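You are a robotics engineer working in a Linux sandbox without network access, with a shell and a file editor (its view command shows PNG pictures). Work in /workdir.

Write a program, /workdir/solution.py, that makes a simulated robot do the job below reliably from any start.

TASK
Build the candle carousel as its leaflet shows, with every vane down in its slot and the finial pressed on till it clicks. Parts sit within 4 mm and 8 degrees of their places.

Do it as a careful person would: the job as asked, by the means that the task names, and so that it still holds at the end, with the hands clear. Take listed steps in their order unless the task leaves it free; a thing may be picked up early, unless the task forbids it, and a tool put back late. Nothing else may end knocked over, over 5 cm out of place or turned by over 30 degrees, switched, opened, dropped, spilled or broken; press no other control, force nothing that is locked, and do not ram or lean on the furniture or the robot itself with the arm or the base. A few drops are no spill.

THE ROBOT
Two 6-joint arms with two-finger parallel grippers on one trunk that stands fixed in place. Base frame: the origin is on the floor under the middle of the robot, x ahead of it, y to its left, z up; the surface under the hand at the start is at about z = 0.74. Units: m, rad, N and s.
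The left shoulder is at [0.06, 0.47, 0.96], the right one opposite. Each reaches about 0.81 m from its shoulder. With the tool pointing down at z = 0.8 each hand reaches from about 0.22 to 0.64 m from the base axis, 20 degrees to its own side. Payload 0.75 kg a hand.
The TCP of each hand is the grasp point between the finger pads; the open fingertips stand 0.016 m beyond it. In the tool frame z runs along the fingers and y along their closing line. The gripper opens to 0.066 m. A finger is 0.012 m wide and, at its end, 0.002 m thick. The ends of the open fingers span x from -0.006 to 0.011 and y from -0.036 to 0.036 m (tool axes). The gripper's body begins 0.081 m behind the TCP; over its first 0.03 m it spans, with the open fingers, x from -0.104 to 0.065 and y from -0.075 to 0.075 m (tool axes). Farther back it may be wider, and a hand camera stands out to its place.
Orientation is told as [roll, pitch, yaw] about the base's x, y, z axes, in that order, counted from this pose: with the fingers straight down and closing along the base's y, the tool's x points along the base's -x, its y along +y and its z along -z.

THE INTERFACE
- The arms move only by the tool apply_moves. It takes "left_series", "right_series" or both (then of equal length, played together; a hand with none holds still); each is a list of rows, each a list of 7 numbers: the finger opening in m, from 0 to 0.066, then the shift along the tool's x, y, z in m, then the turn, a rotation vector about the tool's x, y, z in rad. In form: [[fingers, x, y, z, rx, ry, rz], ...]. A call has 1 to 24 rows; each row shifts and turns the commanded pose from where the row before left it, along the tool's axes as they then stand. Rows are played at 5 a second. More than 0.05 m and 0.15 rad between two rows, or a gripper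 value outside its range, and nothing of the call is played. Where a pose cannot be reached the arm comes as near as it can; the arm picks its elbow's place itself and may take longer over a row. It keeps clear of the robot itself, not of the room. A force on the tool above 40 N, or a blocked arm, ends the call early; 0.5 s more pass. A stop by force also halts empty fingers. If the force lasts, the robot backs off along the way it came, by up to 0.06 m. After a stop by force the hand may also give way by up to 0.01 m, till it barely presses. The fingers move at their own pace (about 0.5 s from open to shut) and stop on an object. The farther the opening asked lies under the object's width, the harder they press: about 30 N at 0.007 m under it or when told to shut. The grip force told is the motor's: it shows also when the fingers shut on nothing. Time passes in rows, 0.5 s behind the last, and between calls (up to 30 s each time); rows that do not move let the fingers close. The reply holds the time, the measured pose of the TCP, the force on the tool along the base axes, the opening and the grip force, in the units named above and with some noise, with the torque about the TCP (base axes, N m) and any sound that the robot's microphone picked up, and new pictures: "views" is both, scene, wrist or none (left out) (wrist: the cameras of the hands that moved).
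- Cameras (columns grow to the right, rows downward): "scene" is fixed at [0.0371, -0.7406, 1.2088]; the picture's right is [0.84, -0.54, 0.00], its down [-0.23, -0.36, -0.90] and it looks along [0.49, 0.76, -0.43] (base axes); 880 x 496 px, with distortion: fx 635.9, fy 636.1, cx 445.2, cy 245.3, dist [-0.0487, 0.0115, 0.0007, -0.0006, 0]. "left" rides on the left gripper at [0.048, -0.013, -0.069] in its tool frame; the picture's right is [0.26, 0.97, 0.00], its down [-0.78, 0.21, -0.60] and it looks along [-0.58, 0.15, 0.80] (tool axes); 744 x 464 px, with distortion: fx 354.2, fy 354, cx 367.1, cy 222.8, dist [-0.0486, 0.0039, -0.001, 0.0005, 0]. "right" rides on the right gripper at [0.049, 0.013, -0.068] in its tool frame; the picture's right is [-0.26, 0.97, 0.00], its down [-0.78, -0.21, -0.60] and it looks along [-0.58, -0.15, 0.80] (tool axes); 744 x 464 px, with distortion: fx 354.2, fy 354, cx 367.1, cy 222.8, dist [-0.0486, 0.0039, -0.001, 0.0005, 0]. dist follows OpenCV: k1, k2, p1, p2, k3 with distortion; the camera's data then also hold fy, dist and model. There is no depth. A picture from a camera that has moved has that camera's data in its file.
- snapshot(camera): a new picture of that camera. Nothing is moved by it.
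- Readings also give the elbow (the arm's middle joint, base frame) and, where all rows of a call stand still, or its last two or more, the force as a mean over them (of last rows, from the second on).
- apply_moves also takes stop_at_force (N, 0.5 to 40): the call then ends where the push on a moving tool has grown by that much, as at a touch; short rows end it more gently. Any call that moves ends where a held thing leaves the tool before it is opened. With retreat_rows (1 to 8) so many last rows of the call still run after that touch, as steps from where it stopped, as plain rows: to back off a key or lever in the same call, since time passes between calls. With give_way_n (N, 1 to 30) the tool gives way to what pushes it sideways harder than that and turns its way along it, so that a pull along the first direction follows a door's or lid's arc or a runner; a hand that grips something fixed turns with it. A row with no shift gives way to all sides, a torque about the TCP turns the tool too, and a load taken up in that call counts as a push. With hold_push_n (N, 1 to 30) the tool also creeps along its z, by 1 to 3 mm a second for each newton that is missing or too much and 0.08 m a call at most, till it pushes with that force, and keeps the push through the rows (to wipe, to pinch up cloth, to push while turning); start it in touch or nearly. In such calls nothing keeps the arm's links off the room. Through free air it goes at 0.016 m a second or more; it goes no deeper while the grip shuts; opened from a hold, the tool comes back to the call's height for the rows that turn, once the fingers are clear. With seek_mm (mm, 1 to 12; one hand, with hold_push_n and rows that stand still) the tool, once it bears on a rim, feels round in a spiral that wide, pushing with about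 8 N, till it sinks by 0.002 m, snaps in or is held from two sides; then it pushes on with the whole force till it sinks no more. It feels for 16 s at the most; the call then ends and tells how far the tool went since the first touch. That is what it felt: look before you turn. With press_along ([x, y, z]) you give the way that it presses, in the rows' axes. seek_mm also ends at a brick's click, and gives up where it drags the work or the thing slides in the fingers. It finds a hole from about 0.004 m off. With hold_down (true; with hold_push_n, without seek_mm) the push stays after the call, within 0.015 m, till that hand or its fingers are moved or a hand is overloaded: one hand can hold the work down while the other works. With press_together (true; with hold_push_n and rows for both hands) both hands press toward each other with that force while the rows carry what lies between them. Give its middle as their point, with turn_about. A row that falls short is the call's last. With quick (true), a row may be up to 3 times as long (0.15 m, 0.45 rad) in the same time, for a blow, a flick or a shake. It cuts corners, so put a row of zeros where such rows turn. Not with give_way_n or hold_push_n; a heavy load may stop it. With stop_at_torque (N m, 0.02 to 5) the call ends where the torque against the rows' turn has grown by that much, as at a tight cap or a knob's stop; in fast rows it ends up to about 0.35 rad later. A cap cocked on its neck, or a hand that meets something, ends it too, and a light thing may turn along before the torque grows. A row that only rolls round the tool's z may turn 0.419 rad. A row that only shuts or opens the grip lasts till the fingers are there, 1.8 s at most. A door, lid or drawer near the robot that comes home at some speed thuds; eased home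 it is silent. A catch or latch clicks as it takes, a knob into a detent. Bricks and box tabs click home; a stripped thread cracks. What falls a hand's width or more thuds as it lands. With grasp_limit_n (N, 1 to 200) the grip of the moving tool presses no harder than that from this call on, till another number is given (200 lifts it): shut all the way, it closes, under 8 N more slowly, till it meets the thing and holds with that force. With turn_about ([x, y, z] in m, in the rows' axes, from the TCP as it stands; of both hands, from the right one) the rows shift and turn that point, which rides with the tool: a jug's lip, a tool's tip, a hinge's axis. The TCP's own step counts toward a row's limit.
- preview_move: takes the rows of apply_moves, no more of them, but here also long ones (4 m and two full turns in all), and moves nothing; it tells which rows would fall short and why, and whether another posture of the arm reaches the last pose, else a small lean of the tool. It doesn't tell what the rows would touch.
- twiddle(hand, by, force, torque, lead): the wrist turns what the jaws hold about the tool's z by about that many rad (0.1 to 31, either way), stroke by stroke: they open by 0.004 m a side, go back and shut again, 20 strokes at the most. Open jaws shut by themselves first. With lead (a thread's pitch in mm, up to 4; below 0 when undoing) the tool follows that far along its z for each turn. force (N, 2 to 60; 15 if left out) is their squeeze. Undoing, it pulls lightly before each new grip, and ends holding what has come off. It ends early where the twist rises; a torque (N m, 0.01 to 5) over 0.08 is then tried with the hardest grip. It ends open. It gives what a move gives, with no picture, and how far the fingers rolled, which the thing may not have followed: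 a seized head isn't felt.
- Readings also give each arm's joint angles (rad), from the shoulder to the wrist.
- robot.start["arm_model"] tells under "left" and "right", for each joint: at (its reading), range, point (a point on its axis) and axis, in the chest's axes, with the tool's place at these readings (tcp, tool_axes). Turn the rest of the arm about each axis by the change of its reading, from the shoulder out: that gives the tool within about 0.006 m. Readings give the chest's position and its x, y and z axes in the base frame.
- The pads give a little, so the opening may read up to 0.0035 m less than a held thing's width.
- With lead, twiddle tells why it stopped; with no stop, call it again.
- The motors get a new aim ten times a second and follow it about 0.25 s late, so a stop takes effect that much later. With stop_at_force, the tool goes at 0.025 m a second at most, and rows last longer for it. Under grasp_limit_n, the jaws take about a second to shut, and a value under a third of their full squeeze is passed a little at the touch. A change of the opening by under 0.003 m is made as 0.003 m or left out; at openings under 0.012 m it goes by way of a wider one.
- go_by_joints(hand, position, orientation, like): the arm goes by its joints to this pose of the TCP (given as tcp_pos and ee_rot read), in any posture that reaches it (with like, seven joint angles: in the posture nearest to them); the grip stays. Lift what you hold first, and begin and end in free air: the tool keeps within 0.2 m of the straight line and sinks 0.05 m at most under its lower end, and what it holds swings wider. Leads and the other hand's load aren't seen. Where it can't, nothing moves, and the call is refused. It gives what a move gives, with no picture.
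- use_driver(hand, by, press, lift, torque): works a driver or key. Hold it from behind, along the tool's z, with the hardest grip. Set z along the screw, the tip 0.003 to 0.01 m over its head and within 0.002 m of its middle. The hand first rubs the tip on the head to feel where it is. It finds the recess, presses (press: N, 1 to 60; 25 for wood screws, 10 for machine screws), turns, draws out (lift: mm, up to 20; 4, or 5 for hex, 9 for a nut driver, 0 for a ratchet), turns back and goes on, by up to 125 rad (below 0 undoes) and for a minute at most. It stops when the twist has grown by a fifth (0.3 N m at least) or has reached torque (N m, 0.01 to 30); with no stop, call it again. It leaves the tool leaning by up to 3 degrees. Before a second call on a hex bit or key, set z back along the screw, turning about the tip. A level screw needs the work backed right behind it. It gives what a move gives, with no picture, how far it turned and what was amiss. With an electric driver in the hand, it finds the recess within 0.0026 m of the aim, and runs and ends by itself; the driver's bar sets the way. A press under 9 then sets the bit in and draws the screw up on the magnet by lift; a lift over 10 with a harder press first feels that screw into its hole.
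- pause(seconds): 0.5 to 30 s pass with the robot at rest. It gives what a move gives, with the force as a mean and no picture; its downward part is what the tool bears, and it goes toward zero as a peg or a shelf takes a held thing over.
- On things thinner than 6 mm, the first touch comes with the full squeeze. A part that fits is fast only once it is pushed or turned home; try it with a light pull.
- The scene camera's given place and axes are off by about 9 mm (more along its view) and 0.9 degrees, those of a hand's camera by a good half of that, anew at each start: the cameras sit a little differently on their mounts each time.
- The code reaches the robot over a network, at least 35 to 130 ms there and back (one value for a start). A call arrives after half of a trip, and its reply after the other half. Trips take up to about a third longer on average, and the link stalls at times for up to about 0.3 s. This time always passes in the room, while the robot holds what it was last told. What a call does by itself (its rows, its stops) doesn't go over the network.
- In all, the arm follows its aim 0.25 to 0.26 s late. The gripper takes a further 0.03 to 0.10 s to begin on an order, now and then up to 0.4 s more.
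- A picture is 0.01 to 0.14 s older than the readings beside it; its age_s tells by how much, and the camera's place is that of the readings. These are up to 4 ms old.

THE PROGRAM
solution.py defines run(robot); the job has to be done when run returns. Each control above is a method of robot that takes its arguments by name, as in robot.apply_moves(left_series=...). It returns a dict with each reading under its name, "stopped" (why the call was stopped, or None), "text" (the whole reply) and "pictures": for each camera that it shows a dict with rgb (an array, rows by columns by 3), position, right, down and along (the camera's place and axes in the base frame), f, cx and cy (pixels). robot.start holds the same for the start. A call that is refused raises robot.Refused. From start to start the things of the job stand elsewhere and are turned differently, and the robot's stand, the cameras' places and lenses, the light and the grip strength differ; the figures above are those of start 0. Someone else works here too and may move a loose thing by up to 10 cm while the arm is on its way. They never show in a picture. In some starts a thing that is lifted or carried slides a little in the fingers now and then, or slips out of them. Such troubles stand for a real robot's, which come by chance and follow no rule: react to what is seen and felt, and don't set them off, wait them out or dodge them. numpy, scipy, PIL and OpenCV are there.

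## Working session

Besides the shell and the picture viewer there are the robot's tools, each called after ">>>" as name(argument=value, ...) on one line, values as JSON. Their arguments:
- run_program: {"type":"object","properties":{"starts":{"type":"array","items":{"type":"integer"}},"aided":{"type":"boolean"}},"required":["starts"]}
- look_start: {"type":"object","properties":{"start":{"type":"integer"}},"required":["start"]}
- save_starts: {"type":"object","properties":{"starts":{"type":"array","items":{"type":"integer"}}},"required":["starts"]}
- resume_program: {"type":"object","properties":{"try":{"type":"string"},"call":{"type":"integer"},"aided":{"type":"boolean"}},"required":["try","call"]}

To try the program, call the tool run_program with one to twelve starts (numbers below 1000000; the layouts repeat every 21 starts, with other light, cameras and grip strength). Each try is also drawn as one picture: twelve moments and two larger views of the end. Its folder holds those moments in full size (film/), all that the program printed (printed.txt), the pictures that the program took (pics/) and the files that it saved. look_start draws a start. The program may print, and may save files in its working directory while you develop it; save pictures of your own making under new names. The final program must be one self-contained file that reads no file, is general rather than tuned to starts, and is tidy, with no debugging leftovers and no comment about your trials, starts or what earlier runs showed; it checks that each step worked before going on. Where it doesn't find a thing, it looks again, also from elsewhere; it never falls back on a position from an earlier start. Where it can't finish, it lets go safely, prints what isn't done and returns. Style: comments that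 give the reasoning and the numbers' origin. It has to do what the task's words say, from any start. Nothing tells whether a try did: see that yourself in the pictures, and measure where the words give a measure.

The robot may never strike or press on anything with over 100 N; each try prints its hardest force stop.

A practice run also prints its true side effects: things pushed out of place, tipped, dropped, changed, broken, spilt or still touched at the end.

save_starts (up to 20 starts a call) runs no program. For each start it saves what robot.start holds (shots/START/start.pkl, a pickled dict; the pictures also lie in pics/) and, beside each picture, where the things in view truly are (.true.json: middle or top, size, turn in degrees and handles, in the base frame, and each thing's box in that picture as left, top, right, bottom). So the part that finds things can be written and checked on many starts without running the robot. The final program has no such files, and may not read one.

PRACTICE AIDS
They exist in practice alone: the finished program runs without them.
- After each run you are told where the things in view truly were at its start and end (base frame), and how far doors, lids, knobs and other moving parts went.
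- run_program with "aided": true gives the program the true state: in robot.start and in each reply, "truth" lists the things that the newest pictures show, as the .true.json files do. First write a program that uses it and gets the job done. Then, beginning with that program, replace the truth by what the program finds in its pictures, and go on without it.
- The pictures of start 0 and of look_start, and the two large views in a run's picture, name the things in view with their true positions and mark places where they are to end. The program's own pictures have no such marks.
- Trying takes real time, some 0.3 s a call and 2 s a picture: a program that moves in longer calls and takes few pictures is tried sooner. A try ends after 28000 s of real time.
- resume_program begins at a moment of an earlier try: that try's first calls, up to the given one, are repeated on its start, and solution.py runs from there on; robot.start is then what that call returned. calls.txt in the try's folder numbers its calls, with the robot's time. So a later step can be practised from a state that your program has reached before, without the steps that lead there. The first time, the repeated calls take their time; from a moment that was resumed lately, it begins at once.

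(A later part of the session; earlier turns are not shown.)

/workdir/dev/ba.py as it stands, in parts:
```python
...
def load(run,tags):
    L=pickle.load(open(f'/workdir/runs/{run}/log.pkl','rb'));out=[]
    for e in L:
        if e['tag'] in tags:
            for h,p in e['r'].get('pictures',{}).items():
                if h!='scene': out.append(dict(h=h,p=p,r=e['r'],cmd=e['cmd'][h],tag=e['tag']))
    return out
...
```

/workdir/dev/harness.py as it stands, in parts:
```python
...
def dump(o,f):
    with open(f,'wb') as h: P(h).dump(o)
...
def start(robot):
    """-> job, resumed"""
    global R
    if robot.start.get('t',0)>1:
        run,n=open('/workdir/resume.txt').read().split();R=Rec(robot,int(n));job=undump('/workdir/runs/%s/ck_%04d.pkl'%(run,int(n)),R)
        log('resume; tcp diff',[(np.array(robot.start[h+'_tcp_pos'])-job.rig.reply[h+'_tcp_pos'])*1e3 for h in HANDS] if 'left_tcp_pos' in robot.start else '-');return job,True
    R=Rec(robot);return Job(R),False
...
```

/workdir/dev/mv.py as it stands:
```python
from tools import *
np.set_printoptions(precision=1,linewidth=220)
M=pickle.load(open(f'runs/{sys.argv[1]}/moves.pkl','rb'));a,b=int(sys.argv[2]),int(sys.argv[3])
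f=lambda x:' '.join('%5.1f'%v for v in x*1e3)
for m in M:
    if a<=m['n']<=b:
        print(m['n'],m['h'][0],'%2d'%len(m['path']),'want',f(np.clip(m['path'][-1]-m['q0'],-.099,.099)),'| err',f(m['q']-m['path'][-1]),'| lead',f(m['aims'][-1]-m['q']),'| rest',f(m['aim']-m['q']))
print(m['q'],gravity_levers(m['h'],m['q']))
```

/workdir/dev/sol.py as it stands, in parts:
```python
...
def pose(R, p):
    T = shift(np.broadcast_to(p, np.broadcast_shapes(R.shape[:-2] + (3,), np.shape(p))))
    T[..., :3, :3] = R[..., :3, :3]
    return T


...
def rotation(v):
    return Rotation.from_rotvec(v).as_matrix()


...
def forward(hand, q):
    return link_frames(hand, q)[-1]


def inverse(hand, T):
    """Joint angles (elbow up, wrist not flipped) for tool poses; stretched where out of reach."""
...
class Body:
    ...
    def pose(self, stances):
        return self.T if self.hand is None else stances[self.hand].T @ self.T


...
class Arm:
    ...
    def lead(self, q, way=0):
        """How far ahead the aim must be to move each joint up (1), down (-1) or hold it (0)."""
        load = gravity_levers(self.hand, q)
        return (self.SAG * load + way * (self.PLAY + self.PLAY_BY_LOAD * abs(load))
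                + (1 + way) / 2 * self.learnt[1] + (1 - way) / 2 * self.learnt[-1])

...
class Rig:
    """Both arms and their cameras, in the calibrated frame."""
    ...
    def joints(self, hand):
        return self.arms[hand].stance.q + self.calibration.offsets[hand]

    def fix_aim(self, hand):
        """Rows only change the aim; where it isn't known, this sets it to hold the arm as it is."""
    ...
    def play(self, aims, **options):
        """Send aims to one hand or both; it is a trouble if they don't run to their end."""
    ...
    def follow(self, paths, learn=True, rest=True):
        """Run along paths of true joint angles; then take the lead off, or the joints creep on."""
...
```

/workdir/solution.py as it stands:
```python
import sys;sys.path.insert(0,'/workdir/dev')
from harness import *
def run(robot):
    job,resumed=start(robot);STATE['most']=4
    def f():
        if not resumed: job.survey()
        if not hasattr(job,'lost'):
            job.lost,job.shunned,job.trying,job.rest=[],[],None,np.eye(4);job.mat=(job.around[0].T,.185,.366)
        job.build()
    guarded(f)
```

```bash
cd /workdir; ./py dev/mv.py 016_start2 574 690 | cut -c1-200
```

```text
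574 l  7 want -13.6  99.0 -99.0  51.1  99.0 -14.1 | err  -0.3  10.7 -27.8   3.0  16.0  -6.9 | lead  -1.5 -20.3  19.0   3.1 -16.1  -0.1 | rest   2.1 -44.0  27.2  -3.0 -22.4   7.2
575 l  2 want   0.0   0.0   6.0   0.0   0.0   0.0 | err   0.0  -0.4 -27.2  -1.9   4.0  -0.2 | lead   2.0 -43.6  34.7  -1.1 -26.4   7.5 | rest   2.0 -43.6  27.1  -1.1 -26.4   7.5
576 l  2 want   0.0   3.2  22.1   0.0   0.0   0.0 | err   0.0   9.2 -15.2   1.8  -9.3   4.2 | lead   2.0 -19.9  23.7  -2.9 -17.1   3.3 | rest   2.0 -43.1  15.5  -2.9 -17.1   3.3
577 l  2 want  -0.8 -15.4  27.6   0.0   0.0   0.0 | err  -0.7  -2.0 -10.6   0.2  -3.7   1.1 | lead  -1.0 -55.0  20.1  -3.0 -13.4   2.2 | rest   2.5 -32.3  11.4  -3.0 -13.4   2.2
578 l  2 want   0.0   0.0  15.2   0.0   0.0   0.0 | err   0.6   0.2 -31.3  -1.5  15.8  -1.0 | lead   2.0 -32.5  41.8  -1.6 -29.2   3.3 | rest   2.0 -32.5  32.6  -1.6 -29.2   3.3
579 l  2 want   0.0  10.1  10.1   0.0   0.0   0.0 | err   0.2  12.4 -29.3  -2.1  -2.9   1.0 | lead   1.8 -24.1  40.9   0.5 -26.2   2.3 | rest   1.8 -46.6  31.2   0.5 -26.2   2.3
580 l  2 want   1.2 -14.3  33.6   0.0   0.0   0.0 | err   0.0   5.1 -33.4   1.8   1.2  -3.1 | lead   5.4 -61.8  45.9  -1.3 -27.5   5.4 | rest   1.9 -39.8  35.8  -1.3 -27.5   5.4
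581 l  2 want   0.0  -4.6  32.0   0.0   0.0   0.0 | err  -0.6   2.9 -10.9   3.5 -12.0  -0.0 | lead   2.4 -60.6  24.4  -4.8 -15.4   5.4 | rest   2.4 -38.1  13.8  -4.8 -15.4   5.4
582 l  2 want  -1.3 -11.1  26.8   0.0   0.0   0.0 | err   0.0  -3.4  -5.4  -1.6  -1.8   3.2 | lead  -1.6 -54.8  19.9  -3.2 -13.6   2.2 | rest   1.8 -32.0   8.7  -3.2 -13.6   2.2
585 l  2 want   1.5   3.6   7.5   0.0   0.0   0.0 | err  -0.5   6.3 -42.6  -0.4  21.0  -1.1 | lead   5.8 -18.9  58.1  -2.8 -34.6   3.4 | rest   2.4 -41.4  46.5  -2.8 -34.6   3.4
586 l  2 want   0.0   8.3  13.9   0.0   0.0   0.0 | err   0.2  10.4 -19.4  -3.9 -12.5   1.1 | lead   2.1 -24.1  35.9   1.0 -22.1   2.3 | rest   2.1 -46.1  23.8   1.0 -22.1   2.3
587 l  2 want   1.8 -18.9  37.2   0.0   0.0   0.0 | err  -0.9  -3.3   5.0   4.3 -14.2   0.0 | lead   6.4 -54.2  12.5  -3.3  -7.9   2.3 | rest   2.9 -32.8  -0.2  -3.3  -7.9   2.3
588 l  2 want   0.0  -6.6  13.9   0.0   0.0   0.0 | err  -0.1   2.9  -7.1  -2.1   4.3  -0.2 | lead   2.9 -59.7  23.6  -1.1 -12.2   2.5 | rest   2.9 -38.6  11.4  -1.1 -12.2   2.5
593 l 10 want   0.0  21.0   0.0   0.0   0.0   0.0 | err  -0.2  11.7 -25.1   1.9  14.1  -2.7 | lead   3.1 -26.5  36.5  -3.0 -26.2   5.2 | rest   3.1 -48.0  36.5  -3.0 -26.2   5.2
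596 l  5 want   2.8 -56.5  99.0  -8.7 -96.7  43.1 | err   0.7   9.8 -20.2  -2.7  12.6  -5.2 | lead   4.9 -67.0  37.6  -3.5 -25.2  13.0 | rest   1.3 -45.7  25.0   2.4 -19.5   6.1
600 l  9 want   9.1 -14.6 -53.2  -0.8  68.2  -5.0 | err   0.3  13.3 -21.3  -4.0  11.5  -4.9 | lead   5.4 -70.2  13.5  -2.3 -12.6  -1.1 | rest   1.8 -48.9  26.1   3.6 -18.4   5.8
604 r 32 want -99.0 -99.0  99.0 -99.0  99.0 -99.0 | err  -3.8   7.3 -15.1   0.5   9.9  -4.4 | lead  10.5 -32.3  16.0  -8.0  -8.0   5.6 | rest  12.4 -13.1   6.9  -4.6 -16.1  11.7
607 l 30 want  99.0 -99.0  99.0 -99.0 -99.0 -99.0 | err  -4.7  -5.3   7.6  25.6  -1.2 -27.8 | lead  10.3 -30.0  10.7 -31.1 -11.6  21.8 | rest   6.7 -14.4  -2.0 -25.2  -5.8  28.6
609 l 12 want -15.9  99.0 -12.1 -99.0 -99.0  99.0 | err  -3.2  -8.6  -2.1  58.8  -8.7 -58.0 | lead   1.5   2.9  -4.1 -65.1  -1.6  65.7 | rest   5.6 -13.1   8.1 -58.7   4.0  59.3
611 l  9 want  -2.5  99.0 -39.9 -99.0  31.4  99.0 | err  -5.5  -7.8   2.7  55.6 -12.2 -55.3 | lead   4.5   2.3  -8.3 -63.0  13.9  64.1 | rest   8.3 -14.7   3.6 -56.1   8.7  57.2
612 l  2 want -14.5   0.0   0.0 -74.7 -28.5  32.2 | err  -2.6  -0.9   0.9  46.8 -12.2 -49.2 | lead   2.7 -13.8   2.7 -55.1   3.4  58.9 | rest   5.9 -13.8   2.7 -47.7   9.0  51.5
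613 l  2 want  -3.9   0.0   0.0 -78.4   0.0  56.1 | err  -3.2   0.4   0.5  31.5   1.7 -33.8 | lead   3.8 -14.1   2.3 -40.8   7.4  44.5 | rest   6.8 -14.1   2.3 -32.9   7.4  36.6
614 l  2 want   3.5   0.0   0.0 -40.7   0.0  49.2 | err  -0.1  -0.6   0.2  54.6   0.0 -59.4 | lead   6.7 -13.6   2.0 -64.8   7.3  71.1 | rest   4.0 -13.6   2.0 -56.5   7.3  62.7
615 l  2 want   0.0   0.0   0.0 -52.2   0.0  54.9 | err  -0.1   0.1   0.1  45.1   0.2 -50.0 | lead   4.1 -13.6   2.0 -56.4   7.1  62.7 | rest   4.1 -13.6   2.0 -47.5   7.1  53.8
617 l 11 want   0.0 -98.0  -1.3  99.0  -1.3 -99.0 | err  -1.2  -5.7   0.7  53.4  -0.8 -58.3 | lead   5.8 -32.4  -7.2 -46.9   1.9  53.2 | rest   5.8 -15.3   5.0 -56.3  -3.3  62.6
620 l 40 want -99.0  99.0 -99.0  99.0  99.0 -99.0 | err   4.7  34.9 -48.8  -8.4  28.2  10.1 | lead  -3.5 -47.9  40.7  -3.3 -39.5   3.6 | rest  -0.8 -70.0  52.9   6.1 -34.3  -5.7
622 r 36 want  99.0  99.0  83.6 -99.0 -99.0 -99.0 | err   2.3  -5.6   7.9  -5.7  -8.6   8.0 | lead   5.2   8.5 -24.2  -2.8   1.6  -5.9 | rest   6.7 -16.9 -14.6   0.6   9.2  -0.2
625 l  2 want  -2.5  -8.0  12.5  -0.0   0.0  -5.8 | err   2.2   6.3 -46.4  -3.9   9.0   5.6 | lead  -1.9 -63.7  62.7   6.0 -37.5 -10.6 | rest   1.2 -42.1  51.0   6.0 -37.5  -1.7
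626 l  2 want  -0.9   0.0  34.3  -0.0   0.0  -3.4 | err   0.8  11.2 -50.4   1.8  -1.6   1.4 | lead  -1.0 -53.3  67.8   4.1 -35.9  -7.5 | rest   2.4 -53.3  55.6   4.1 -35.9   1.9
627 l  2 want  -1.4 -13.5  53.9   0.0   0.0  -3.1 | err   1.6  13.4 -33.9   0.2  -7.1   5.2 | lead  -2.0 -71.9  52.3   3.9 -28.7 -11.5 | rest   1.5 -49.8  39.6   3.9 -28.7  -2.0
628 l  2 want  -1.6 -17.7  42.9  -0.0   0.0  -5.1 | err   1.1  15.5 -25.2   1.7  -7.3   1.1 | lead  -1.8 -75.0  44.6   2.2 -21.5  -8.4 | rest   1.8 -52.3  31.4   2.2 -21.5   1.6
629 l  2 want  -1.7 -20.2  35.1   0.0   0.0  -3.4 | err   0.5  13.9 -20.6   0.1   0.2   2.0 | lead  -1.4 -74.3  41.0   2.1 -21.6  -9.6 | rest   2.4 -51.2  27.3   2.1 -21.6   0.6
630 l  2 want   0.0 -13.6  20.1   0.0   0.0  -9.3 | err   0.3   7.7 -31.7   0.2  10.8   2.6 | lead   2.1 -69.1  53.1   2.0 -32.4 -10.5 | rest   2.1 -45.5  38.9   2.0 -32.4  -0.2
631 l  2 want  -0.8   0.0  16.7  -0.0   0.0  -0.0 | err   0.4   2.1 -49.3  -0.1   5.5   2.9 | lead  -1.4 -47.6  71.6   2.1 -37.9  -3.0 | rest   2.4 -47.6  56.9   2.1 -37.9  -3.0
632 l  2 want   0.0   0.0  43.6  -0.0   0.0  -4.7 | err   0.1  -0.2 -39.6   0.0  -3.0   4.7 | lead   2.3 -47.4  63.0   2.1 -34.9 -13.2 | rest   2.3 -47.4  47.8   2.1 -34.9  -2.6
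635 l 17 want   0.0  36.8   0.0   0.0   0.0   0.0 | err  -0.4   8.9 -28.1   1.8  13.4   0.1 | lead   2.7 -23.3  75.9   0.2 -48.3  -2.7 | rest   2.7 -47.6  75.9   0.2 -48.3  -2.7
638 l  3 want   0.0  -4.3   0.0   0.0   0.0   0.0 | err   0.3  -5.2  24.2   3.1 -28.1   0.1 | lead   2.4 -57.8  51.7  -2.9 -20.2  -2.8 | rest   2.4 -33.5  51.7  -2.9 -20.2  -2.8
639 l  5 want   9.8 -72.0  99.0 -29.6 -45.8  -2.6 | err  -0.4   9.4 -14.0  -8.2  11.5   0.7 | lead   7.0 -71.6  38.3  -2.6 -23.8 -10.1 | rest   3.2 -47.5  22.6   6.3 -18.2   1.0
640 l  2 want   3.1  -2.9   0.0  -0.0   0.0  -0.0 | err   0.0   2.3 -13.0   4.7  11.1  -0.0 | lead   6.7 -65.5  35.6   1.6 -29.2   1.0 | rest   2.8 -40.9  35.6   1.6 -29.2   1.0
641 l  2 want  -1.7   4.1   0.0  -0.0   0.0   0.0 | err  -1.2   9.3  -4.2   4.3  -9.8  -1.2 | lead   0.2 -23.3  39.8  -2.7 -19.4   2.2 | rest   4.0 -48.2  39.8  -2.7 -19.4   2.2
642 l  2 want   0.0 -13.8  14.4  -0.0   0.0  -0.0 | err  -0.3  10.2 -31.1  -0.2  12.1   0.1 | lead   4.4 -73.9  56.4  -2.5 -31.5   2.1 | rest   4.4 -49.6  40.2  -2.5 -31.5   2.1
643 l  2 want   0.0   0.0  13.8  -0.0   0.0   4.5 | err   0.6   0.2 -19.4  -4.0  -6.5   5.5 | lead   3.8 -49.7  45.7   1.5 -24.9   7.2 | rest   3.8 -49.7  29.0   1.5 -24.9  -3.9
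644 l  2 want   0.9  -7.1  29.5  -0.0   0.0  -4.4 | err   0.4   1.8 -25.9   0.1   2.7  -0.7 | lead   6.2 -66.5  53.2   1.4 -27.7  -8.9 | rest   2.5 -41.7  36.0   1.4 -27.7   1.8
645 l  2 want   0.0   0.0  22.3   0.0   0.0  -7.1 | err   0.1   0.2 -12.5  -2.0  -8.5  -1.9 | lead   2.4 -41.9  40.8   3.4 -19.1  -7.5 | rest   2.4 -41.9  23.1   3.4 -19.1   3.0
646 l  2 want   0.0  -5.8  23.7  -0.0   0.0   8.7 | err  -0.1   5.4 -14.6   2.0   5.4   2.2 | lead   2.5 -70.4  43.9   1.4 -24.5   9.5 | rest   2.5 -45.4  25.7   1.4 -24.5  -0.8
647 l  2 want   0.0   0.0   6.4   0.0   0.0  -7.0 | err  -0.3  -0.2 -11.0  -0.1  -1.4  -6.8 | lead   2.8 -45.3  41.4   1.5 -23.1  -2.3 | rest   2.8 -45.3  22.7   1.5 -23.1   7.9
650 l  2 want  -0.8  -8.0  19.9   0.0   0.0   4.1 | err  -3.2  -2.1 -10.9   3.7   0.2   2.6 | lead   2.4 -63.9  42.2  -2.2 -23.3   8.7 | rest   6.1 -38.4  23.0  -2.2 -23.3  -0.9
651 l  2 want   1.9   0.0  11.8  -0.0   0.0  -0.0 | err   0.3   0.2 -16.6  -1.9   2.7  -1.7 | lead   6.3 -38.6  48.9  -0.3 -26.0   0.8 | rest   2.9 -38.6  29.2  -0.3 -26.0   0.8
652 l  2 want   0.0   3.8  11.9   0.0   0.0   5.1 | err   0.1   8.8 -14.2  -1.7   1.6   5.0 | lead   2.8 -23.9  47.5   1.5 -27.6   5.8 | rest   2.8 -49.1  27.3   1.5 -27.6  -3.6
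653 l  2 want   0.0  -7.5  11.6   0.0   0.0   4.7 | err  -0.2   6.9  -4.9   0.1  -8.1   2.2 | lead   3.0 -72.6  39.3   1.4 -19.5   7.6 | rest   3.0 -47.8  18.5   1.4 -19.5  -1.3
654 l  2 want   1.0 -12.3  15.9   0.0   0.0 -11.4 | err   0.4  11.1  -7.2  -0.3  -5.5  -3.5 | lead   6.1 -77.6  42.6   1.7 -14.0  -4.5 | rest   2.8 -52.3  21.3   1.7 -14.0   4.2
655 l  2 want   0.0 -14.7  14.7  -0.0   0.0  -3.9 | err   0.3  10.9  -7.8  -1.7   6.2   0.0 | lead   2.5 -78.4  44.1   3.4 -20.2  -7.4 | rest   2.5 -52.6  22.4   3.4 -20.2   1.0
656 l  2 want   0.0  -7.2   0.0  -0.0   0.0   0.0 | err  -0.2   6.6 -19.3   3.9   8.9  -0.1 | lead   2.6 -75.1  41.7  -0.4 -29.1   1.0 | rest   2.6 -48.9  41.7  -0.4 -29.1   1.0
657 l  2 want  -1.1   0.0   6.8  -0.0   0.0   0.0 | err  -2.2  -0.6  -9.4   2.1  -6.1  -3.2 | lead   2.0 -48.3  46.8  -2.5 -23.0   4.3 | rest   5.3 -48.3  24.6  -2.5 -23.0   4.3
660 l 10 want   0.0  20.6   0.0  -0.0   0.0  -0.0 | err   0.4  -1.9 -14.4  -3.8  10.6   3.1 | lead   4.9 -14.3  39.0   1.3 -33.6   1.2 | rest   4.9 -41.1  39.0   1.3 -33.6   1.2
663 l  3 want   0.0  -4.5   0.0   0.0   0.0  -0.0 | err   0.0  -0.9  -2.7  -0.1  -0.6  -0.1 | lead   4.9 -68.9  41.7   1.4 -33.0   1.3 | rest   4.9 -42.0  41.7   1.4 -33.0   1.3
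664 l  2 want   1.6  -8.3  18.9  -0.0   0.0   8.6 | err   0.9   8.4 -20.2   0.2  -1.2   3.4 | lead   5.5 -78.1  58.5   1.1 -31.8   6.0 | rest   2.4 -51.3  35.8   1.1 -31.8  -2.4
665 l  2 want  -1.0  -9.2  21.8  -0.0   0.0   0.0 | err   0.3   8.8  -9.9  -0.2 -11.8   0.1 | lead  -0.1 -79.4  49.2   1.3 -20.0  -2.4 | rest   2.9 -52.1  26.0   1.3 -20.0  -2.4
666 l  2 want   0.0 -16.6  25.8  -0.0   0.0  -2.9 | err   0.3   0.8 -22.8  -2.0  12.7  -2.1 | lead   2.6 -72.4  63.1   3.3 -32.7  -5.2 | rest   2.6 -44.6  39.4   3.3 -32.7   2.8
667 l  2 want   0.0   7.4   5.7  -0.0   0.0   5.8 | err   0.4  16.3  -2.7   0.1 -10.1  -0.7 | lead   2.3 -32.4  44.0   3.2 -22.5   9.4 | rest   2.3 -60.2  19.8   3.2 -22.5   1.6
668 l  2 want   0.0 -22.9  16.5   0.0   0.0  -2.9 | err   0.2   8.4   0.5   0.1  -4.6  -2.3 | lead   2.1 -80.1  41.4   3.1 -17.9  -4.6 | rest   2.1 -52.8  16.9   3.1 -17.9   3.2
669 l  2 want   0.0 -11.3   5.5  -0.0   0.0   0.0 | err  -0.4  -7.7   6.9  -0.2  -3.6   0.1 | lead   2.5 -65.1  34.9   3.3 -14.3   3.1 | rest   2.5 -37.2  10.4   3.3 -14.3   3.1
670 l  2 want   0.0   4.0   0.0  -0.0   0.0   0.0 | err  -0.1  11.5 -22.6   4.0  11.7  -0.1 | lead   2.6 -28.5  33.1  -0.7 -26.1   3.2 | rest   2.6 -55.9  33.1  -0.7 -26.1   3.2
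671 l  2 want  -1.2   0.0   3.8  -0.0   0.0   3.7 | err   0.6   0.0 -12.3  -2.5   0.7   0.2 | lead  -0.4 -55.9  53.0   1.8 -26.8   8.6 | rest   2.6 -55.9  29.1   1.8 -26.8   0.9
674 l  2 want   0.0  -4.0  14.2   0.0   0.0   8.8 | err  -0.2  -0.9 -25.2   0.2   6.9   3.2 | lead   2.8 -70.9  67.0   1.6 -33.7   5.6 | rest   2.8 -44.0  42.5   1.6 -33.7  -2.0
675 l  2 want   0.0   5.2  16.3   0.0   0.0  -0.0 | err   0.5   9.1 -16.0  -2.8  -8.8   0.2 | lead   2.3 -27.2  58.8   4.4 -24.9  -2.2 | rest   2.3 -54.0  33.8   4.4 -24.9  -2.2
676 l  2 want   1.1 -14.8  27.5  -0.0   0.0  -6.4 | err   2.0   3.9  -8.4  -0.3  -2.6  -2.7 | lead   4.2 -75.5  52.2   4.7 -22.2  -3.7 | rest   1.1 -49.2  26.7   4.7 -22.2   3.6
677 l  2 want  -1.8  -5.6  11.7   0.0   0.0  -0.0 | err   1.3  -1.4 -11.7  -0.0   4.0   2.3 | lead  -1.2 -70.9  56.4   4.7 -26.3   1.3 | rest   1.7 -44.2  30.5   4.7 -26.3   1.3
678 l  2 want  -1.3   4.0   6.4   0.0   0.0  -0.0 | err   0.6  -0.2  -4.9   3.1  -1.7   2.8 | lead  -0.8 -18.8  50.6   1.6 -24.5  -1.5 | rest   2.2 -45.3  24.2   1.6 -24.5  -1.5
679 l  2 want  -1.6   0.0   6.8   0.0   0.0  -4.4 | err   1.4  -0.2   7.2  -0.1  -4.8  -0.7 | lead  -1.6 -45.1  39.6   1.7 -19.7  -5.2 | rest   1.4 -45.1  12.6   1.7 -19.7   1.8
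680 l  2 want  -1.3  -4.0   0.0  -0.0   0.0  -0.0 | err   1.0  -1.8 -17.5  -2.0   2.9   2.2 | lead  -1.5 -70.3  30.1   3.6 -22.6  -0.4 | rest   1.7 -43.7  30.1   3.6 -22.6  -0.4
681 l  2 want   0.0   3.6  13.5  -0.0   0.0  -6.0 | err  -0.1   0.6 -16.5  -1.1   7.6  -1.0 | lead   1.8 -19.6  62.2   4.7 -30.2  -4.8 | rest   1.8 -45.9  35.8   4.7 -30.2   2.2
684 l 10 want   0.0  21.3   0.0  -0.0   0.0   0.0 | err  -0.2  -4.0  -0.4   4.9 -10.1   0.0 | lead   1.9 -15.2  36.1  -0.2 -20.1   2.2 | rest   1.9 -41.6  36.1  -0.2 -20.1   2.2
687 l  4 want   0.0  -5.3   0.0   0.0   0.0   0.0 | err  -0.1   3.8  -7.2  -0.1  13.5  -0.1 | lead   2.0 -75.7  43.3  -0.1 -33.6   2.3 | rest   2.0 -49.3  43.3  -0.1 -33.6   2.3
690 l  2 want   0.0  -7.3   7.7   0.0   0.0 -16.7 | err   0.2  -0.1  -1.7  -1.7 -12.8   0.8 | lead   1.8 -71.7  48.5   1.5 -20.8  -6.3 | rest   1.8 -45.3  21.6   1.5 -20.8   0.5
[-0.2  1.1  0.7 -0.4  1.7 -1.7] [ 0.   1.   0.4  0.  -0.   0. ]
```

View /workdir/runs/016_start2/film.png

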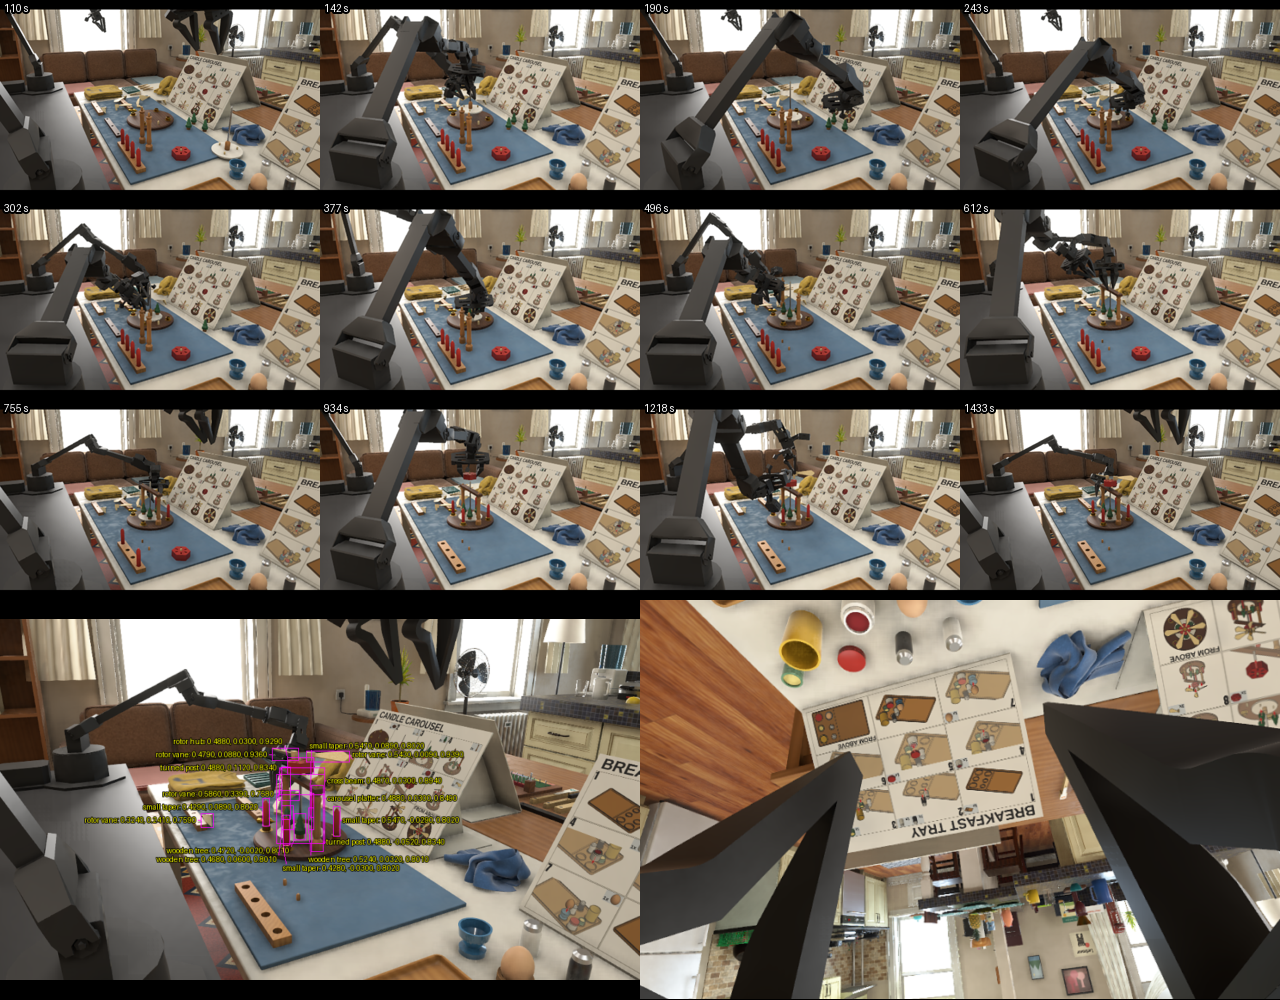

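```bash
cd /workdir; for r in 013 014 015; do echo "== $r"; cat runs/${r}_start2/solution.py | cut -c1-220 | head -40; ls runs/${r}_start2 | head; done; tail -5 runs/015_start2/printed.txt | cut -c1-200
```

```text
== 013
import sys;sys.path.insert(0,'/workdir/dev')
from harness import *
def run(robot):
    rig=Rig(robot);h='right';arm=rig.arms[h];out={}
    rig.fix_aim(h)
    goal=np.array([.5,.6,1.5,.3,.7,.2]);a=rig.joints(h)
    rig.follow({h:a+(goal-a)*np.linspace(0,1,20)[1:,None]})
    def rec(name,f,n=10):
        L=[]
        for k in range(n):
            q0=arm.stance.q.copy();f(k);L.append(np.r_[arm.stance.q-q0,arm.aim-arm.stance.q])
        L=np.array(L)*1e3;out[name]=L
        print(name,'rms',np.sqrt((L[:,:6]**2).mean(0)),'lead sd',L[:,6:].std(0))
    E=np.eye(6)
    def ramp(j,d,n,z=0,**kw):
        return lambda k:rig.play({h:[arm.aim+E[j]*d*(-1)**k*f for f in np.r_[np.linspace(0,1,n+1)[1:],[1]*z]]},**kw)
    rec('pause',lambda k:rig.note(robot.pause(seconds=1)),6)
    rec('zero2',ramp(0,0,2))
    rec('zero10',ramp(0,0,10),6)
    rec('J1 tiny',ramp(0,.001,2))
    rec('J1 2',ramp(0,.008,2))
    rec('J1 10',ramp(0,.008,10))
    rec('J1 2+8',ramp(0,.008,2,8))
    rec('J1 20',ramp(0,.008,20))
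    rec('J1 force',ramp(0,.008,2,stop_at_force=30))
    rec('J6 2',ramp(5,.015,2))
    rec('J6 10',ramp(5,.015,10))
    rec('J3 2',ramp(2,.015,2))
    rec('J3 10',ramp(2,.015,10))
    def gj(d):
        def f(k):
            arm.aim=arm.aim+E[0]*d*(-1)**k;T=forward(h,arm.aim)
            rig.note(robot.go_by_joints(hand=h,position=T[:3,3].tolist(),orientation=Rotation.from_matrix((T@POINTING_DOWN)[:3,:3]).as_euler('xyz').tolist(),like=list(rig.reply[h+'_joint angles'])))
        return f
    rec('gbj0',gj(0));rec('gbj8',gj(.008))
    pickle.dump(out,open('out.pkl','wb'))
calls.txt
film.png
printed.txt
solution.py
== 014
import sys;sys.path.insert(0,'/workdir/dev')
from sol import *
import pickle;np.set_printoptions(precision=1,suppress=True,linewidth=200)
def run(robot):
    rig=Rig(robot);h='right';arm=rig.arms[h];out={}
    rig.fix_aim(h)
    goal=np.array([.5,.6,1.5,.3,.7,.2]);a=rig.joints(h)
    rig.follow({h:a+(goal-a)*np.linspace(0,1,20)[1:,None]})
    def rec(name,f,n=10):
        L=[]
        for k in range(n):
            q0=arm.stance.q.copy();f(k);L.append(np.r_[arm.stance.q-q0,arm.aim-arm.stance.q])
        L=np.array(L)*1e3;out[name]=L
        print(name,'rms',np.sqrt((L[:,:6]**2).mean(0)),'lead sd',L[:,6:].std(0))
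    E=np.eye(6)
    def ramp(j,d,n,z=0,**kw):
        return lambda k:rig.play({h:[arm.aim+E[j]*d*(-1)**k*f for f in np.r_[np.linspace(0,1,n+1)[1:],[1]*z]]},**kw)
    rec('pause',lambda k:rig.note(robot.pause(seconds=1)),6)
    rec('zero2',ramp(0,0,2))
    rec('zero10',ramp(0,0,10),6)
    rec('J1 tiny',ramp(0,.001,2))
    rec('J1 2',ramp(0,.008,2))
    rec('J1 10',ramp(0,.008,10))
    rec('J1 2+8',ramp(0,.008,2,8))
    rec('J1 20',ramp(0,.008,20))
    rec('J1 force',ramp(0,.008,2,stop_at_force=30))
    rec('J6 2',ramp(5,.015,2))
    rec('J6 10',ramp(5,.015,10))
    rec('J3 2',ramp(2,.015,2))
    rec('J3 10',ramp(2,.015,10))
    def gj(d):
        def f(k):
            arm.aim=arm.aim+E[0]*d*(-1)**k;T=forward(h,arm.aim)
            rig.note(robot.go_by_joints(hand=h,position=T[:3,3].tolist(),orientation=Rotation.from_matrix((T@POINTING_DOWN)[:3,:3]).as_euler('xyz').tolist(),like=list(rig.reply[h+'_joint angles'])))
        return f
    rec('gbj0',gj(0));rec('gbj8',gj(.008))
    pickle.dump(out,open('out.pkl','wb'))
calls.txt
film.png
out.pkl
printed.txt
solution.py
== 015
import sys;sys.path.insert(0,'/workdir/dev')
from sol import *
import pickle;np.set_printoptions(precision=1,suppress=True,linewidth=200)
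def run(robot):
    rig=Rig(robot);h='right';arm=rig.arms[h];out={}
    rig.fix_aim(h)
    goal=np.array([.5,.6,1.5,.3,.7,.2]);a=rig.joints(h)
    rig.follow({h:a+(goal-a)*np.linspace(0,1,20)[1:,None]})
    def tau():
        r=robot.pause(seconds=1);rig.note(r)
        return jacobian(h,arm.stance.q).T@np.r_[r[h+'_ft_force'],r[h+'_wrist_torque']]
    def rec(name,f,n=10):
        L=[]
        for k in range(n):
            q0=arm.stance.q.copy();t=rig.reply['t'];f(k);t=rig.reply['t']-t;x=tau();L.append(np.r_[arm.stance.q-q0,arm.aim-arm.stance.q,x,arm.aim])
        L=np.array(L)*1e3;out[name]=L
        print(name,'rms',np.sqrt((L[:,:6]**2).mean(0)),'lead sd',L[:,6:12].std(0),'%.1f'%t)
    E=np.eye(6)
    def ramp(j,d,n,z=0,**kw):
        return lambda k:rig.play({h:[arm.aim+E[j]*d*(-1)**k*f for f in np.r_[np.linspace(0,1,n+1)[1:],[1]*z]]},**kw)
    def gj(j,d,alt=-1):
        def f(k):
            arm.aim=arm.aim+E[j]*d*alt**k;T=forward(h,arm.aim)
            rig.note(robot.go_by_joints(hand=h,position=T[:3,3].tolist(),orientation=Rotation.from_matrix((T@POINTING_DOWN)[:3,:3]).as_euler('xyz').tolist(),like=np.insert(arm.aim*JOINT_SIGNS[h],2,0).tolist()))
        return f
    rec('gbj0',gj(0,0),3);print(rig.reply['text'][:10])
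    rec('gbj J1',gj(0,.008),8);rec('gbj J6',gj(5,.015),8);rec('gbj J3',gj(2,.015),8);rec('gbj J5',gj(4,.015),8);rec('gbj J4',gj(3,.015),8)
    rec('gbj J2',gj(1,.004,1),10)
    gj(0,0)(0);print(rig.reply['text'])
    rec('row J1',lambda k:rig.play({h:[arm.aim+E[0]*.0005]}),14)
    rec('row J6',lambda k:rig.play({h:[arm.aim+E[5]*.002]}),14)
    rec('row J2',lambda k:rig.play({h:[arm.aim+E[1]*.001]}),14)
    pickle.dump(out,open('out.pkl','wb'))
calls.txt
film.png
out.pkl
printed.txt
solution.py
chest position: [-0.0001, -0.0, 0.9602]
chest axes: [[1.0, 0.0, 0.0], [0.0, 1.0, 0.0], [0.0, 0.0, 1.0]]
row J1 rms [0.2 0.6 0.7 1.1 0.9 2.2] lead sd [1.3 1.7 1.2 1.8 1.2 3.3] 0.7
row J6 rms [0.3 0.3 0.3 0.7 0.4 4.3] lead sd [0.9 0.7 0.5 1.7 0.6 2.8] 0.7
row J2 rms [0.3 0.6 1.2 0.5 3.9 0.1] lead sd [0.5 2.1 2.2 0.9 4.7 0.1] 0.8
```

```bash
cd /workdir; cat > /tmp/a.py <<'E'
import pickle,numpy as np
np.set_printoptions(precision=1,suppress=True,linewidth=200)
o=pickle.load(open('runs/015_start2/out.pkl','rb'))
for k in ('row J2','row J6','row J1'):
    print(k)
    for r in o[k][:12]: print(' '.join('%5.1f'%v for v in r[:6]),'|',' '.join('%5.1f'%v for v in r[6:12]),'|',' '.join('%5.0f'%v for v in r[12:18]))
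E
python /tmp/a.py
```

```text
row J2
  0.1   0.7  -0.6   0.2   0.2   0.1 |   1.4 -15.6  -2.7   3.1  -5.5   5.8 |   224   304   817    16   397    15
  0.1   0.1   0.1   0.0   0.0   0.0 |   1.4 -14.7  -2.9   3.1  -5.5   5.8 |  -299   233   402   -80   207    10
  0.2   0.3   0.1   0.1  -0.1   0.0 |   1.2 -14.0  -2.9   3.0  -5.5   5.7 |  -342 -1349 -1888    51  -709   -26
  0.1  -0.0   1.2   0.1  -1.5  -0.0 |   1.1 -13.0  -4.1   3.0  -4.0   5.8 |    87 -1050  -575    10   122   -64
 -0.1   0.4   0.2  -0.0  -0.0  -0.0 |   1.1 -12.3  -4.3   3.0  -4.0   5.8 |  -414 -1248  -610   -30    91    -4
  0.1   0.2   0.1   0.0  -0.0  -0.0 |   1.1 -11.6  -4.5   3.0  -4.0   5.8 |   101  -908  -635    54    38   -17
  0.1   0.9   0.1   0.0  -3.6   0.0 |   1.0 -11.5  -4.6   3.0  -0.4   5.8 |   -84  -846  -454   -16   158   -33
  0.5  -0.1   1.4   0.2  -2.2   0.0 |   0.5 -10.4  -6.0   2.8   1.8   5.8 |  -288 -1641 -1019   -14   -44   -17
 -0.2   0.9  -3.3   0.7  13.9  -0.1 |   0.7 -10.4  -2.7   2.1 -12.0   5.9 |   488   513  3631  -250  2022   -44
  0.0   1.1  -1.9   0.0   0.4   0.0 |   0.7 -10.4  -0.8   2.1 -12.4   5.8 |    60   249  2514  -256  1495   -46
 -0.6   0.5  -1.3  -0.2  -0.3  -0.0 |   1.3 -10.0   0.5   2.2 -12.1   5.9 |   186  -354  1810  -119  1230    -7
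 -0.1   0.5  -0.1   0.1  -0.3   0.2 |   1.5  -9.5   0.6   2.1 -11.8   5.6 |   936 -1301   668    69   920   -80
row J6
 -0.1   0.6  -0.6   0.0   0.0  -0.0 |   4.4 -13.8  -4.4  -1.6  -4.1   8.0 |   173   518  1316  -102   577   -12
  0.1   0.0  -0.1   0.0  -0.1   0.0 |   4.3 -13.8  -4.3  -1.7  -4.1  10.0 |   130   -47   929   -46   481    19
  0.1   0.3   0.3   0.1   0.1   8.0 |   4.1 -14.2  -4.6  -1.7  -4.1   4.0 |  -135   -67  -210    52   -58    33
  0.7   0.2  -0.0  -1.7  -0.1   0.3 |   3.5 -14.4  -4.6  -0.0  -4.0   5.7 |  -179  -335   241     4   261    49
  0.5   0.2   0.0   0.2  -0.0   0.1 |   2.9 -14.6  -4.6  -0.2  -4.0   7.7 |  -291  -168   565   -65   417    23
  0.1   0.2  -0.1   0.0  -0.1   0.0 |   2.8 -14.8  -4.5  -0.2  -3.9   9.6 |   106  -610  -166    58   116     2
 -0.0   0.4  -0.2  -0.1   0.1   0.0 |   2.8 -15.2  -4.3  -0.1  -4.0  11.6 |  -667  -232   -73  -119   -29    10
  0.1   0.1  -0.0  -0.3  -0.1   8.6 |   2.7 -15.3  -4.3   0.2  -3.8   5.0 |  -569   193   818  -125   417    57
  0.3   0.1  -0.1  -1.5   0.1   0.3 |   2.4 -15.5  -4.2   1.7  -4.0   6.7 |   184   470  1020     7   439    25
  0.2  -0.0   0.1   0.1   0.0   0.0 |   2.2 -15.4  -4.2   1.6  -4.0   8.7 |   464  -668    99   165   203    33
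 -0.1   0.4  -0.9  -0.1   1.5   0.0 |   2.3 -15.8  -3.3   1.7  -5.5  10.7 |  -328    87   543  -110   206     7
  0.1  -0.1   0.0  -1.3   0.0  10.7 |   2.2 -15.7  -3.3   3.1  -5.5   1.9 |   287  -139   416    79   229    31
row J1
  0.0   0.9  -1.1   0.1   0.5   0.1 |  -0.1  -7.5  -5.1   3.1  -2.4  -2.2 |    32  -766  1575   -64  1109    12
 -0.0   0.6  -0.4  -0.2  -0.1  -0.3 |   0.4  -8.1  -4.7   3.3  -2.3  -1.9 |   469  -421  1449     5   978     2
  0.0   0.4  -0.4  -0.1  -0.3   0.0 |   0.9  -8.5  -4.4   3.4  -2.0  -1.9 |  -229  -769   391   -60   447     5
  0.3   0.4   0.2   0.1  -0.0   0.0 |   1.1  -8.9  -4.6   3.4  -2.0  -2.0 |  -170  -597   660   -99   562   -23
  0.1   1.3   0.2   0.1   0.3   0.1 |   1.5 -10.1  -4.8   3.2  -2.3  -2.0 |  -494  -519   882  -163   651   -15
  0.2   0.3   0.2   1.1  -0.1   0.0 |   1.8 -10.4  -4.9   2.1  -2.3  -2.0 |   -71 -1407  -709    44   144    -3
  0.3  -0.3   1.3  -0.1  -0.3  -0.1 |   2.0 -10.1  -6.2   2.2  -2.0  -2.0 |  -377 -1467 -1646     4  -498   -34
  0.5   0.4   1.1  -0.3  -1.5   0.1 |   2.0 -10.5  -7.3   2.5  -0.5  -2.0 |  -156 -1314 -1275    62  -320    -2
  0.1   0.3   0.6   0.0  -0.4  -0.0 |   2.4 -10.8  -7.9   2.4  -0.1  -2.0 |  -329 -1163  -714   -55   -45   -27
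  0.3   0.7  -0.3   0.1   0.1   0.0 |   2.6 -11.5  -7.6   2.3  -0.2  -2.0 |  -385  -723  -318   -90    82   -31
  0.3   0.4  -0.2   0.1  -0.2   0.0 |   2.8 -12.0  -7.5   2.3  -0.0  -2.1 |  -565  -668  -342  -138    17   -39
 -0.0   0.5  -0.7   3.8   2.2  -8.1 |   3.4 -12.5  -6.8  -1.6  -2.2   6.1 |   904   871  2129   -65   997   -35
```

```bash
cd /workdir; python - <<'E'
import pickle
s=pickle.load(open('shots/0/start.pkl','rb'))
m=s['arm_model'];print(m.keys());print(m['left'])
E
cat > solution.py <<'E'
import sys;sys.path.insert(0,'/workdir/dev')
from sol import *
import pickle
def run(robot):
    rig=Rig(robot);h='left';arm=rig.arms[h];out={}
    rig.fix_aim(h)
    def goto(g):
        a=rig.joints(h);rig.follow({h:a+(np.array(g)-a)*np.linspace(0,1,20)[1:,None]},learn=False)
    def seq(name,tw,n,alt=1,rows=1):
        L=[np.r_[arm.aim,arm.stance.q,np.zeros(6)]]
        for k in range(n):
            T=forward(h,arm.aim);x=np.array(tw)*alt**k
            rig.play({h:[inverse(h,pose(rotation(x[3:]*f)@T[:3,:3],T[:3,3]+x[:3]*f)) for f in np.arange(1,rows+1)/rows]})
            L.append(np.r_[arm.aim,arm.stance.q,rig.reply[h+'_ft_force'],rig.reply[h+'_wrist_torque']])
        out[name]=np.array(L)
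    goto([0,.5,.62,0,1.2,0])
    seq('P1 in',[-.0002,0,0,0,0,0],50)
    seq('P1 out',[.0002,0,0,0,0,0],50)
    seq('P1 pitch',[0,0,0,0,.001,0],40)
    seq('P1 alt',[-.008,0,0,0,0,0],12,-1)
    goto([0,.2,1.5,0,1.,0])
    seq('P2 out',[.0003,0,0,0,0,0],40)
    seq('P2 side',[0,.0003,0,0,0,0],40)
    seq('P2 pitch',[0,0,0,0,.001,0],40)
    seq('P2 alt',[.008,.008,0,0,0,0],12,-1)
    seq('P2 alt3',[.02,.02,0,0,0,0],12,-1,3)
    pickle.dump(out,open('out.pkl','wb'))
E
./py -c "import harness"
```

```text
dict_keys(['left', 'right'])
{'at': [0.90146, 0.27663, 0.0, 1.43274, -0.00105, 1.44531, 0.89919], 'range': [[-3.05433, 3.05433], [-1.81514, 1.22173], [0.0, 0.0], [0.03491, 3.10669], [-3.05433, 3.05433], [-1.8326, 2.19911], [-3.05433, 3.05433]], 'point': [[0.06, 0.47, -0.048], [0.06, 0.47, 0.0], [0.06, 0.47, 0.0], [0.1464, 0.3608, 0.2723], [0.2693, 0.2055, 0.2447], [0.3308, 0.1278, 0.2309], [0.33, 0.129, 0.1261]], 'axis': [[0.0, 0.0, -1.0], [0.7842, 0.6205, 0.0], [0.0, 0.0, 0.0], [0.7842, 0.6205, 0.0], [-0.6146, 0.7767, 0.1382], [0.7843, 0.6204, 0.001], [0.0074, -0.0109, 0.9999]], 'slides': [False, False, False, False, False, False, False], 'tcp': [0.3294, 0.13, 0.0311], 'tool_axes': [[-1.0, 0.0015, 0.0066], [0.0016, 0.9999, 0.0109], [-0.0066, 0.0109, -0.9999]]}
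```

>>> run_program(starts=[2], aided=true)

```text
start 2: the program ran to its end; ended at 241 s after 299 calls; force stops 0; side effects: none; picture: runs/017_start2/film.png
truly, at the start (base frame, m): carousel platter middle [0.619, -0.327, 0.83], turned 4.0 degrees; wooden tree middle [0.657, -0.151, 0.768], turned 3.0 degrees; wooden tree middle [0.596, -0.119, 0.776], turned 128.0 degrees; wooden tree middle [0.657, -0.069, 0.768], turned 26.0 degrees; turned post middle [0.378, -0.14, 0.818], turned -90.0 degrees; turned post middle [0.378, -0.2, 0.818], turned -90.0 degrees; cross beam middle [0.313, 0.03, 0.753], turned -90.0 degrees; small taper middle [0.303, -0.14, 0.784], turned -90.0 degrees; small taper middle [0.303, -0.19, 0.784], turned -90.0 degrees; small taper middle [0.303, -0.24, 0.784], turned -90.0 degrees; small taper middle [0.303, -0.29, 0.784], turned -90.0 degrees; rotor hub middle [0.456, -0.284, 0.763], turned -2.0 degrees; rotor vane middle [0.448, 0.345, 0.759], turned -155.0 degrees; rotor vane middle [0.324, 0.241, 0.759], turned -110.0 degrees; rotor vane middle [0.43, 0.23, 0.761], turned 1.0 degrees; rotor vane middle [0.586, 0.339, 0.758], turned -153.0 degrees
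truly, at the end (base frame, m): carousel platter middle [0.619, -0.327, 0.83], turned 4.0 degrees; wooden tree middle [0.657, -0.151, 0.768], turned 3.0 degrees; wooden tree middle [0.596, -0.119, 0.776], turned 128.0 degrees; wooden tree middle [0.657, -0.069, 0.768], turned 26.0 degrees; turned post middle [0.378, -0.14, 0.818], turned -90.0 degrees; turned post middle [0.378, -0.2, 0.818], turned -90.0 degrees; cross beam middle [0.313, 0.03, 0.753], turned -90.0 degrees; small taper middle [0.303, -0.14, 0.784], turned -90.0 degrees; small taper middle [0.303, -0.19, 0.784], turned -90.0 degrees; small taper middle [0.303, -0.24, 0.784], turned -90.0 degrees; small taper middle [0.303, -0.29, 0.784], turned -90.0 degrees; rotor hub middle [0.456, -0.284, 0.763], turned -2.0 degrees; rotor vane middle [0.448, 0.345, 0.759], turned -155.0 degrees; rotor vane middle [0.324, 0.241, 0.759], turned -110.0 degrees; rotor vane middle [0.43, 0.23, 0.761], turned 1.0 degrees; rotor vane middle [0.586, 0.339, 0.758], turned -153.0 degrees
```

```bash
cd /workdir; cat > /tmp/a.py <<'E'
import pickle,numpy as np,cv2
o=pickle.load(open('runs/017_start2/out.pkl','rb'))
W,H=420,260
im=np.full((3*H,3*W,3),255,np.uint8)
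cols=[(0,0,0),(0,0,255),(0,160,0),(255,0,255),(255,0,0),(0,180,220)]
for n,(k,L) in enumerate(o.items()):
    x0,y0=n%3*W,n//3*H;cv2.rectangle(im,(x0,y0),(x0+W,y0+H),(0,0,0));
    e=(L[:,6:12]-L[:,:6])*1e3 if 'alt' in k else (L[:,6:12]-L[0,6:12])*1e3
    a=(L[:,:6]-L[0,:6])*1e3*('alt' not in k)
    s=max(abs(e).max(),abs(a).max());cv2.putText(im,'%s %.0f'%(k,s),(x0+5,y0+15),0,.5,(0,0,0))
    for j in range(6):
        for v,t in((e,2),(a,1)):
            P=np.c_[x0+np.arange(len(L))*(W-10)/len(L)+5,y0+H/2-v[:,j]/s*(H/2-8)].astype(np.int32);cv2.polylines(im,[P],0,cols[j],t)
cv2.imwrite('v/a.png',im)
E
python /tmp/a.py
```

```text
(no output)
```

View /workdir/v/a.png

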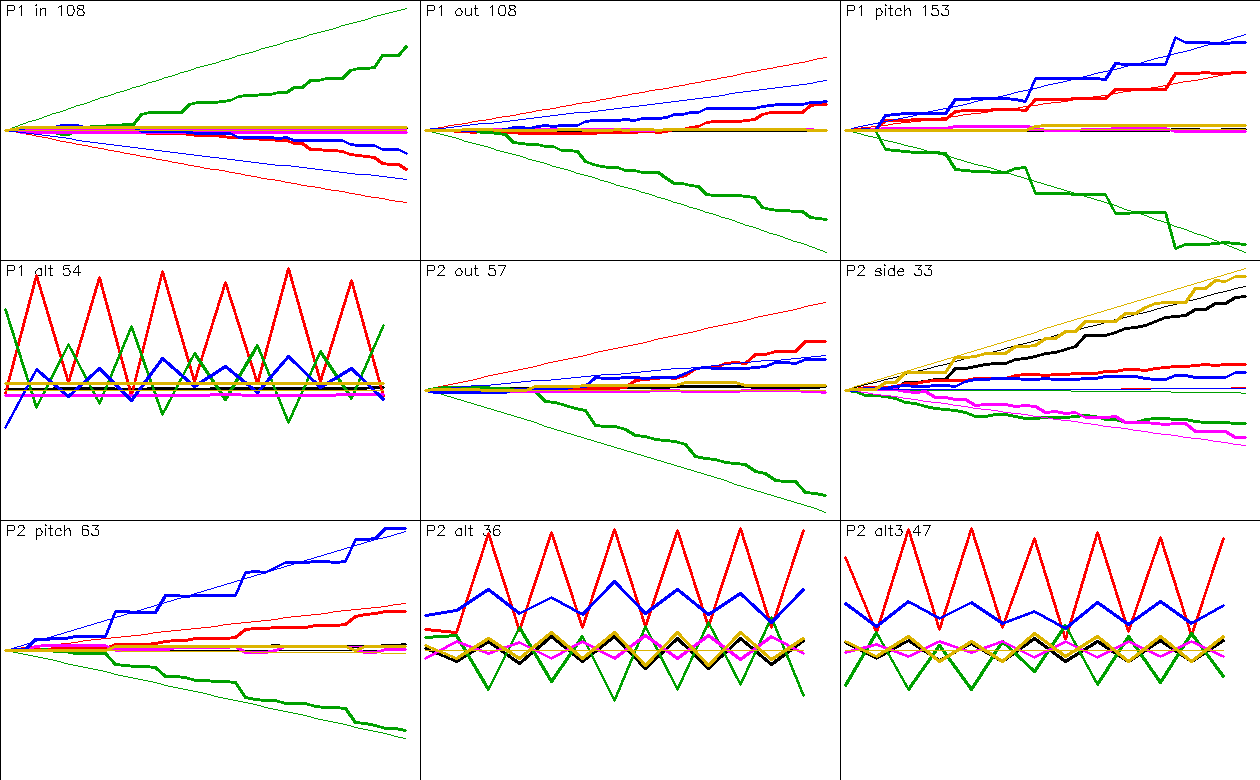

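```bash
cd /workdir; cat > solution.py <<'E'
import sys;sys.path.insert(0,'/workdir/dev')
from sol import *
import pickle;np.set_printoptions(precision=1,suppress=True,linewidth=200)
def run(robot):
    rig=Rig(robot);h='left';arm=rig.arms[h];out={};E=np.eye(6);rng=np.random.default_rng(1)
    rig.fix_aim(h)
    def follow(path,d,extra,rest=True):
        aims,way=arm.aims(path)
        aims+=[aims[-1]]*(1+extra)
        if rest: aims+=[np.where(way,path[-1]+arm.lead(path[-1]),arm.aim)]*(1+extra)
        aims=np.array(aims);n=len(aims)
        aims[:-1,5]+=d*(-1)**np.arange(n-1)[::-1]*-(way[5] or 1)
        rig.play({h:list(aims)});return way
    def goto(g):
        a=rig.joints(h);rig.follow({h:a+(np.array(g)-a)*np.linspace(0,1,20)[1:,None]},learn=False)
    for name,P in (('P1',[0,.5,.7,0,1.2,0]),('P2',[0,.2,1.5,0,1.,0]),('P3',[0,.2,1.9,.3,.3,0])):
        goto(P)
        for d,extra in ((0,0),(.007,0),(.007,2),(.012,2),(.02,2)):
            L=[];S=[]
            for k in range(10):
                q0=arm.stance.q;want=np.array(P)+rng.choice([-1,1],6)*rng.uniform(.003,.012,6)
                way=follow(q0+np.outer((.5,1),want-q0),d,extra);L.append(np.r_[arm.stance.q-want,way])
            for k in range(4):
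                q0=arm.stance.q;w=E[1]*.016*(-1)**k
                follow(q0+np.outer(np.linspace(0,1,8)[1:],w),d,extra);S.append(arm.stance.q-q0-w)
            L=np.array(L);S=np.array(S);out[name,d,extra]=L,S
            r=np.array([L[:,j]-np.c_[np.ones(10),L[:,6+j]]@np.linalg.lstsq(np.c_[np.ones(10),L[:,6+j]],L[:,j],rcond=None)[0] for j in range(6)])
            print(name,d,extra,'mean',L[:,:6].mean(0)*1e3,'way',(L[:,:6]*L[:,6:]).mean(0)*1e3,'sd',r.std(1)*1.12e3,'sink',np.sqrt((S**2).mean(0))*1e3)
    pickle.dump(out,open('out.pkl','wb'))
E
```

```text
(no output)
```

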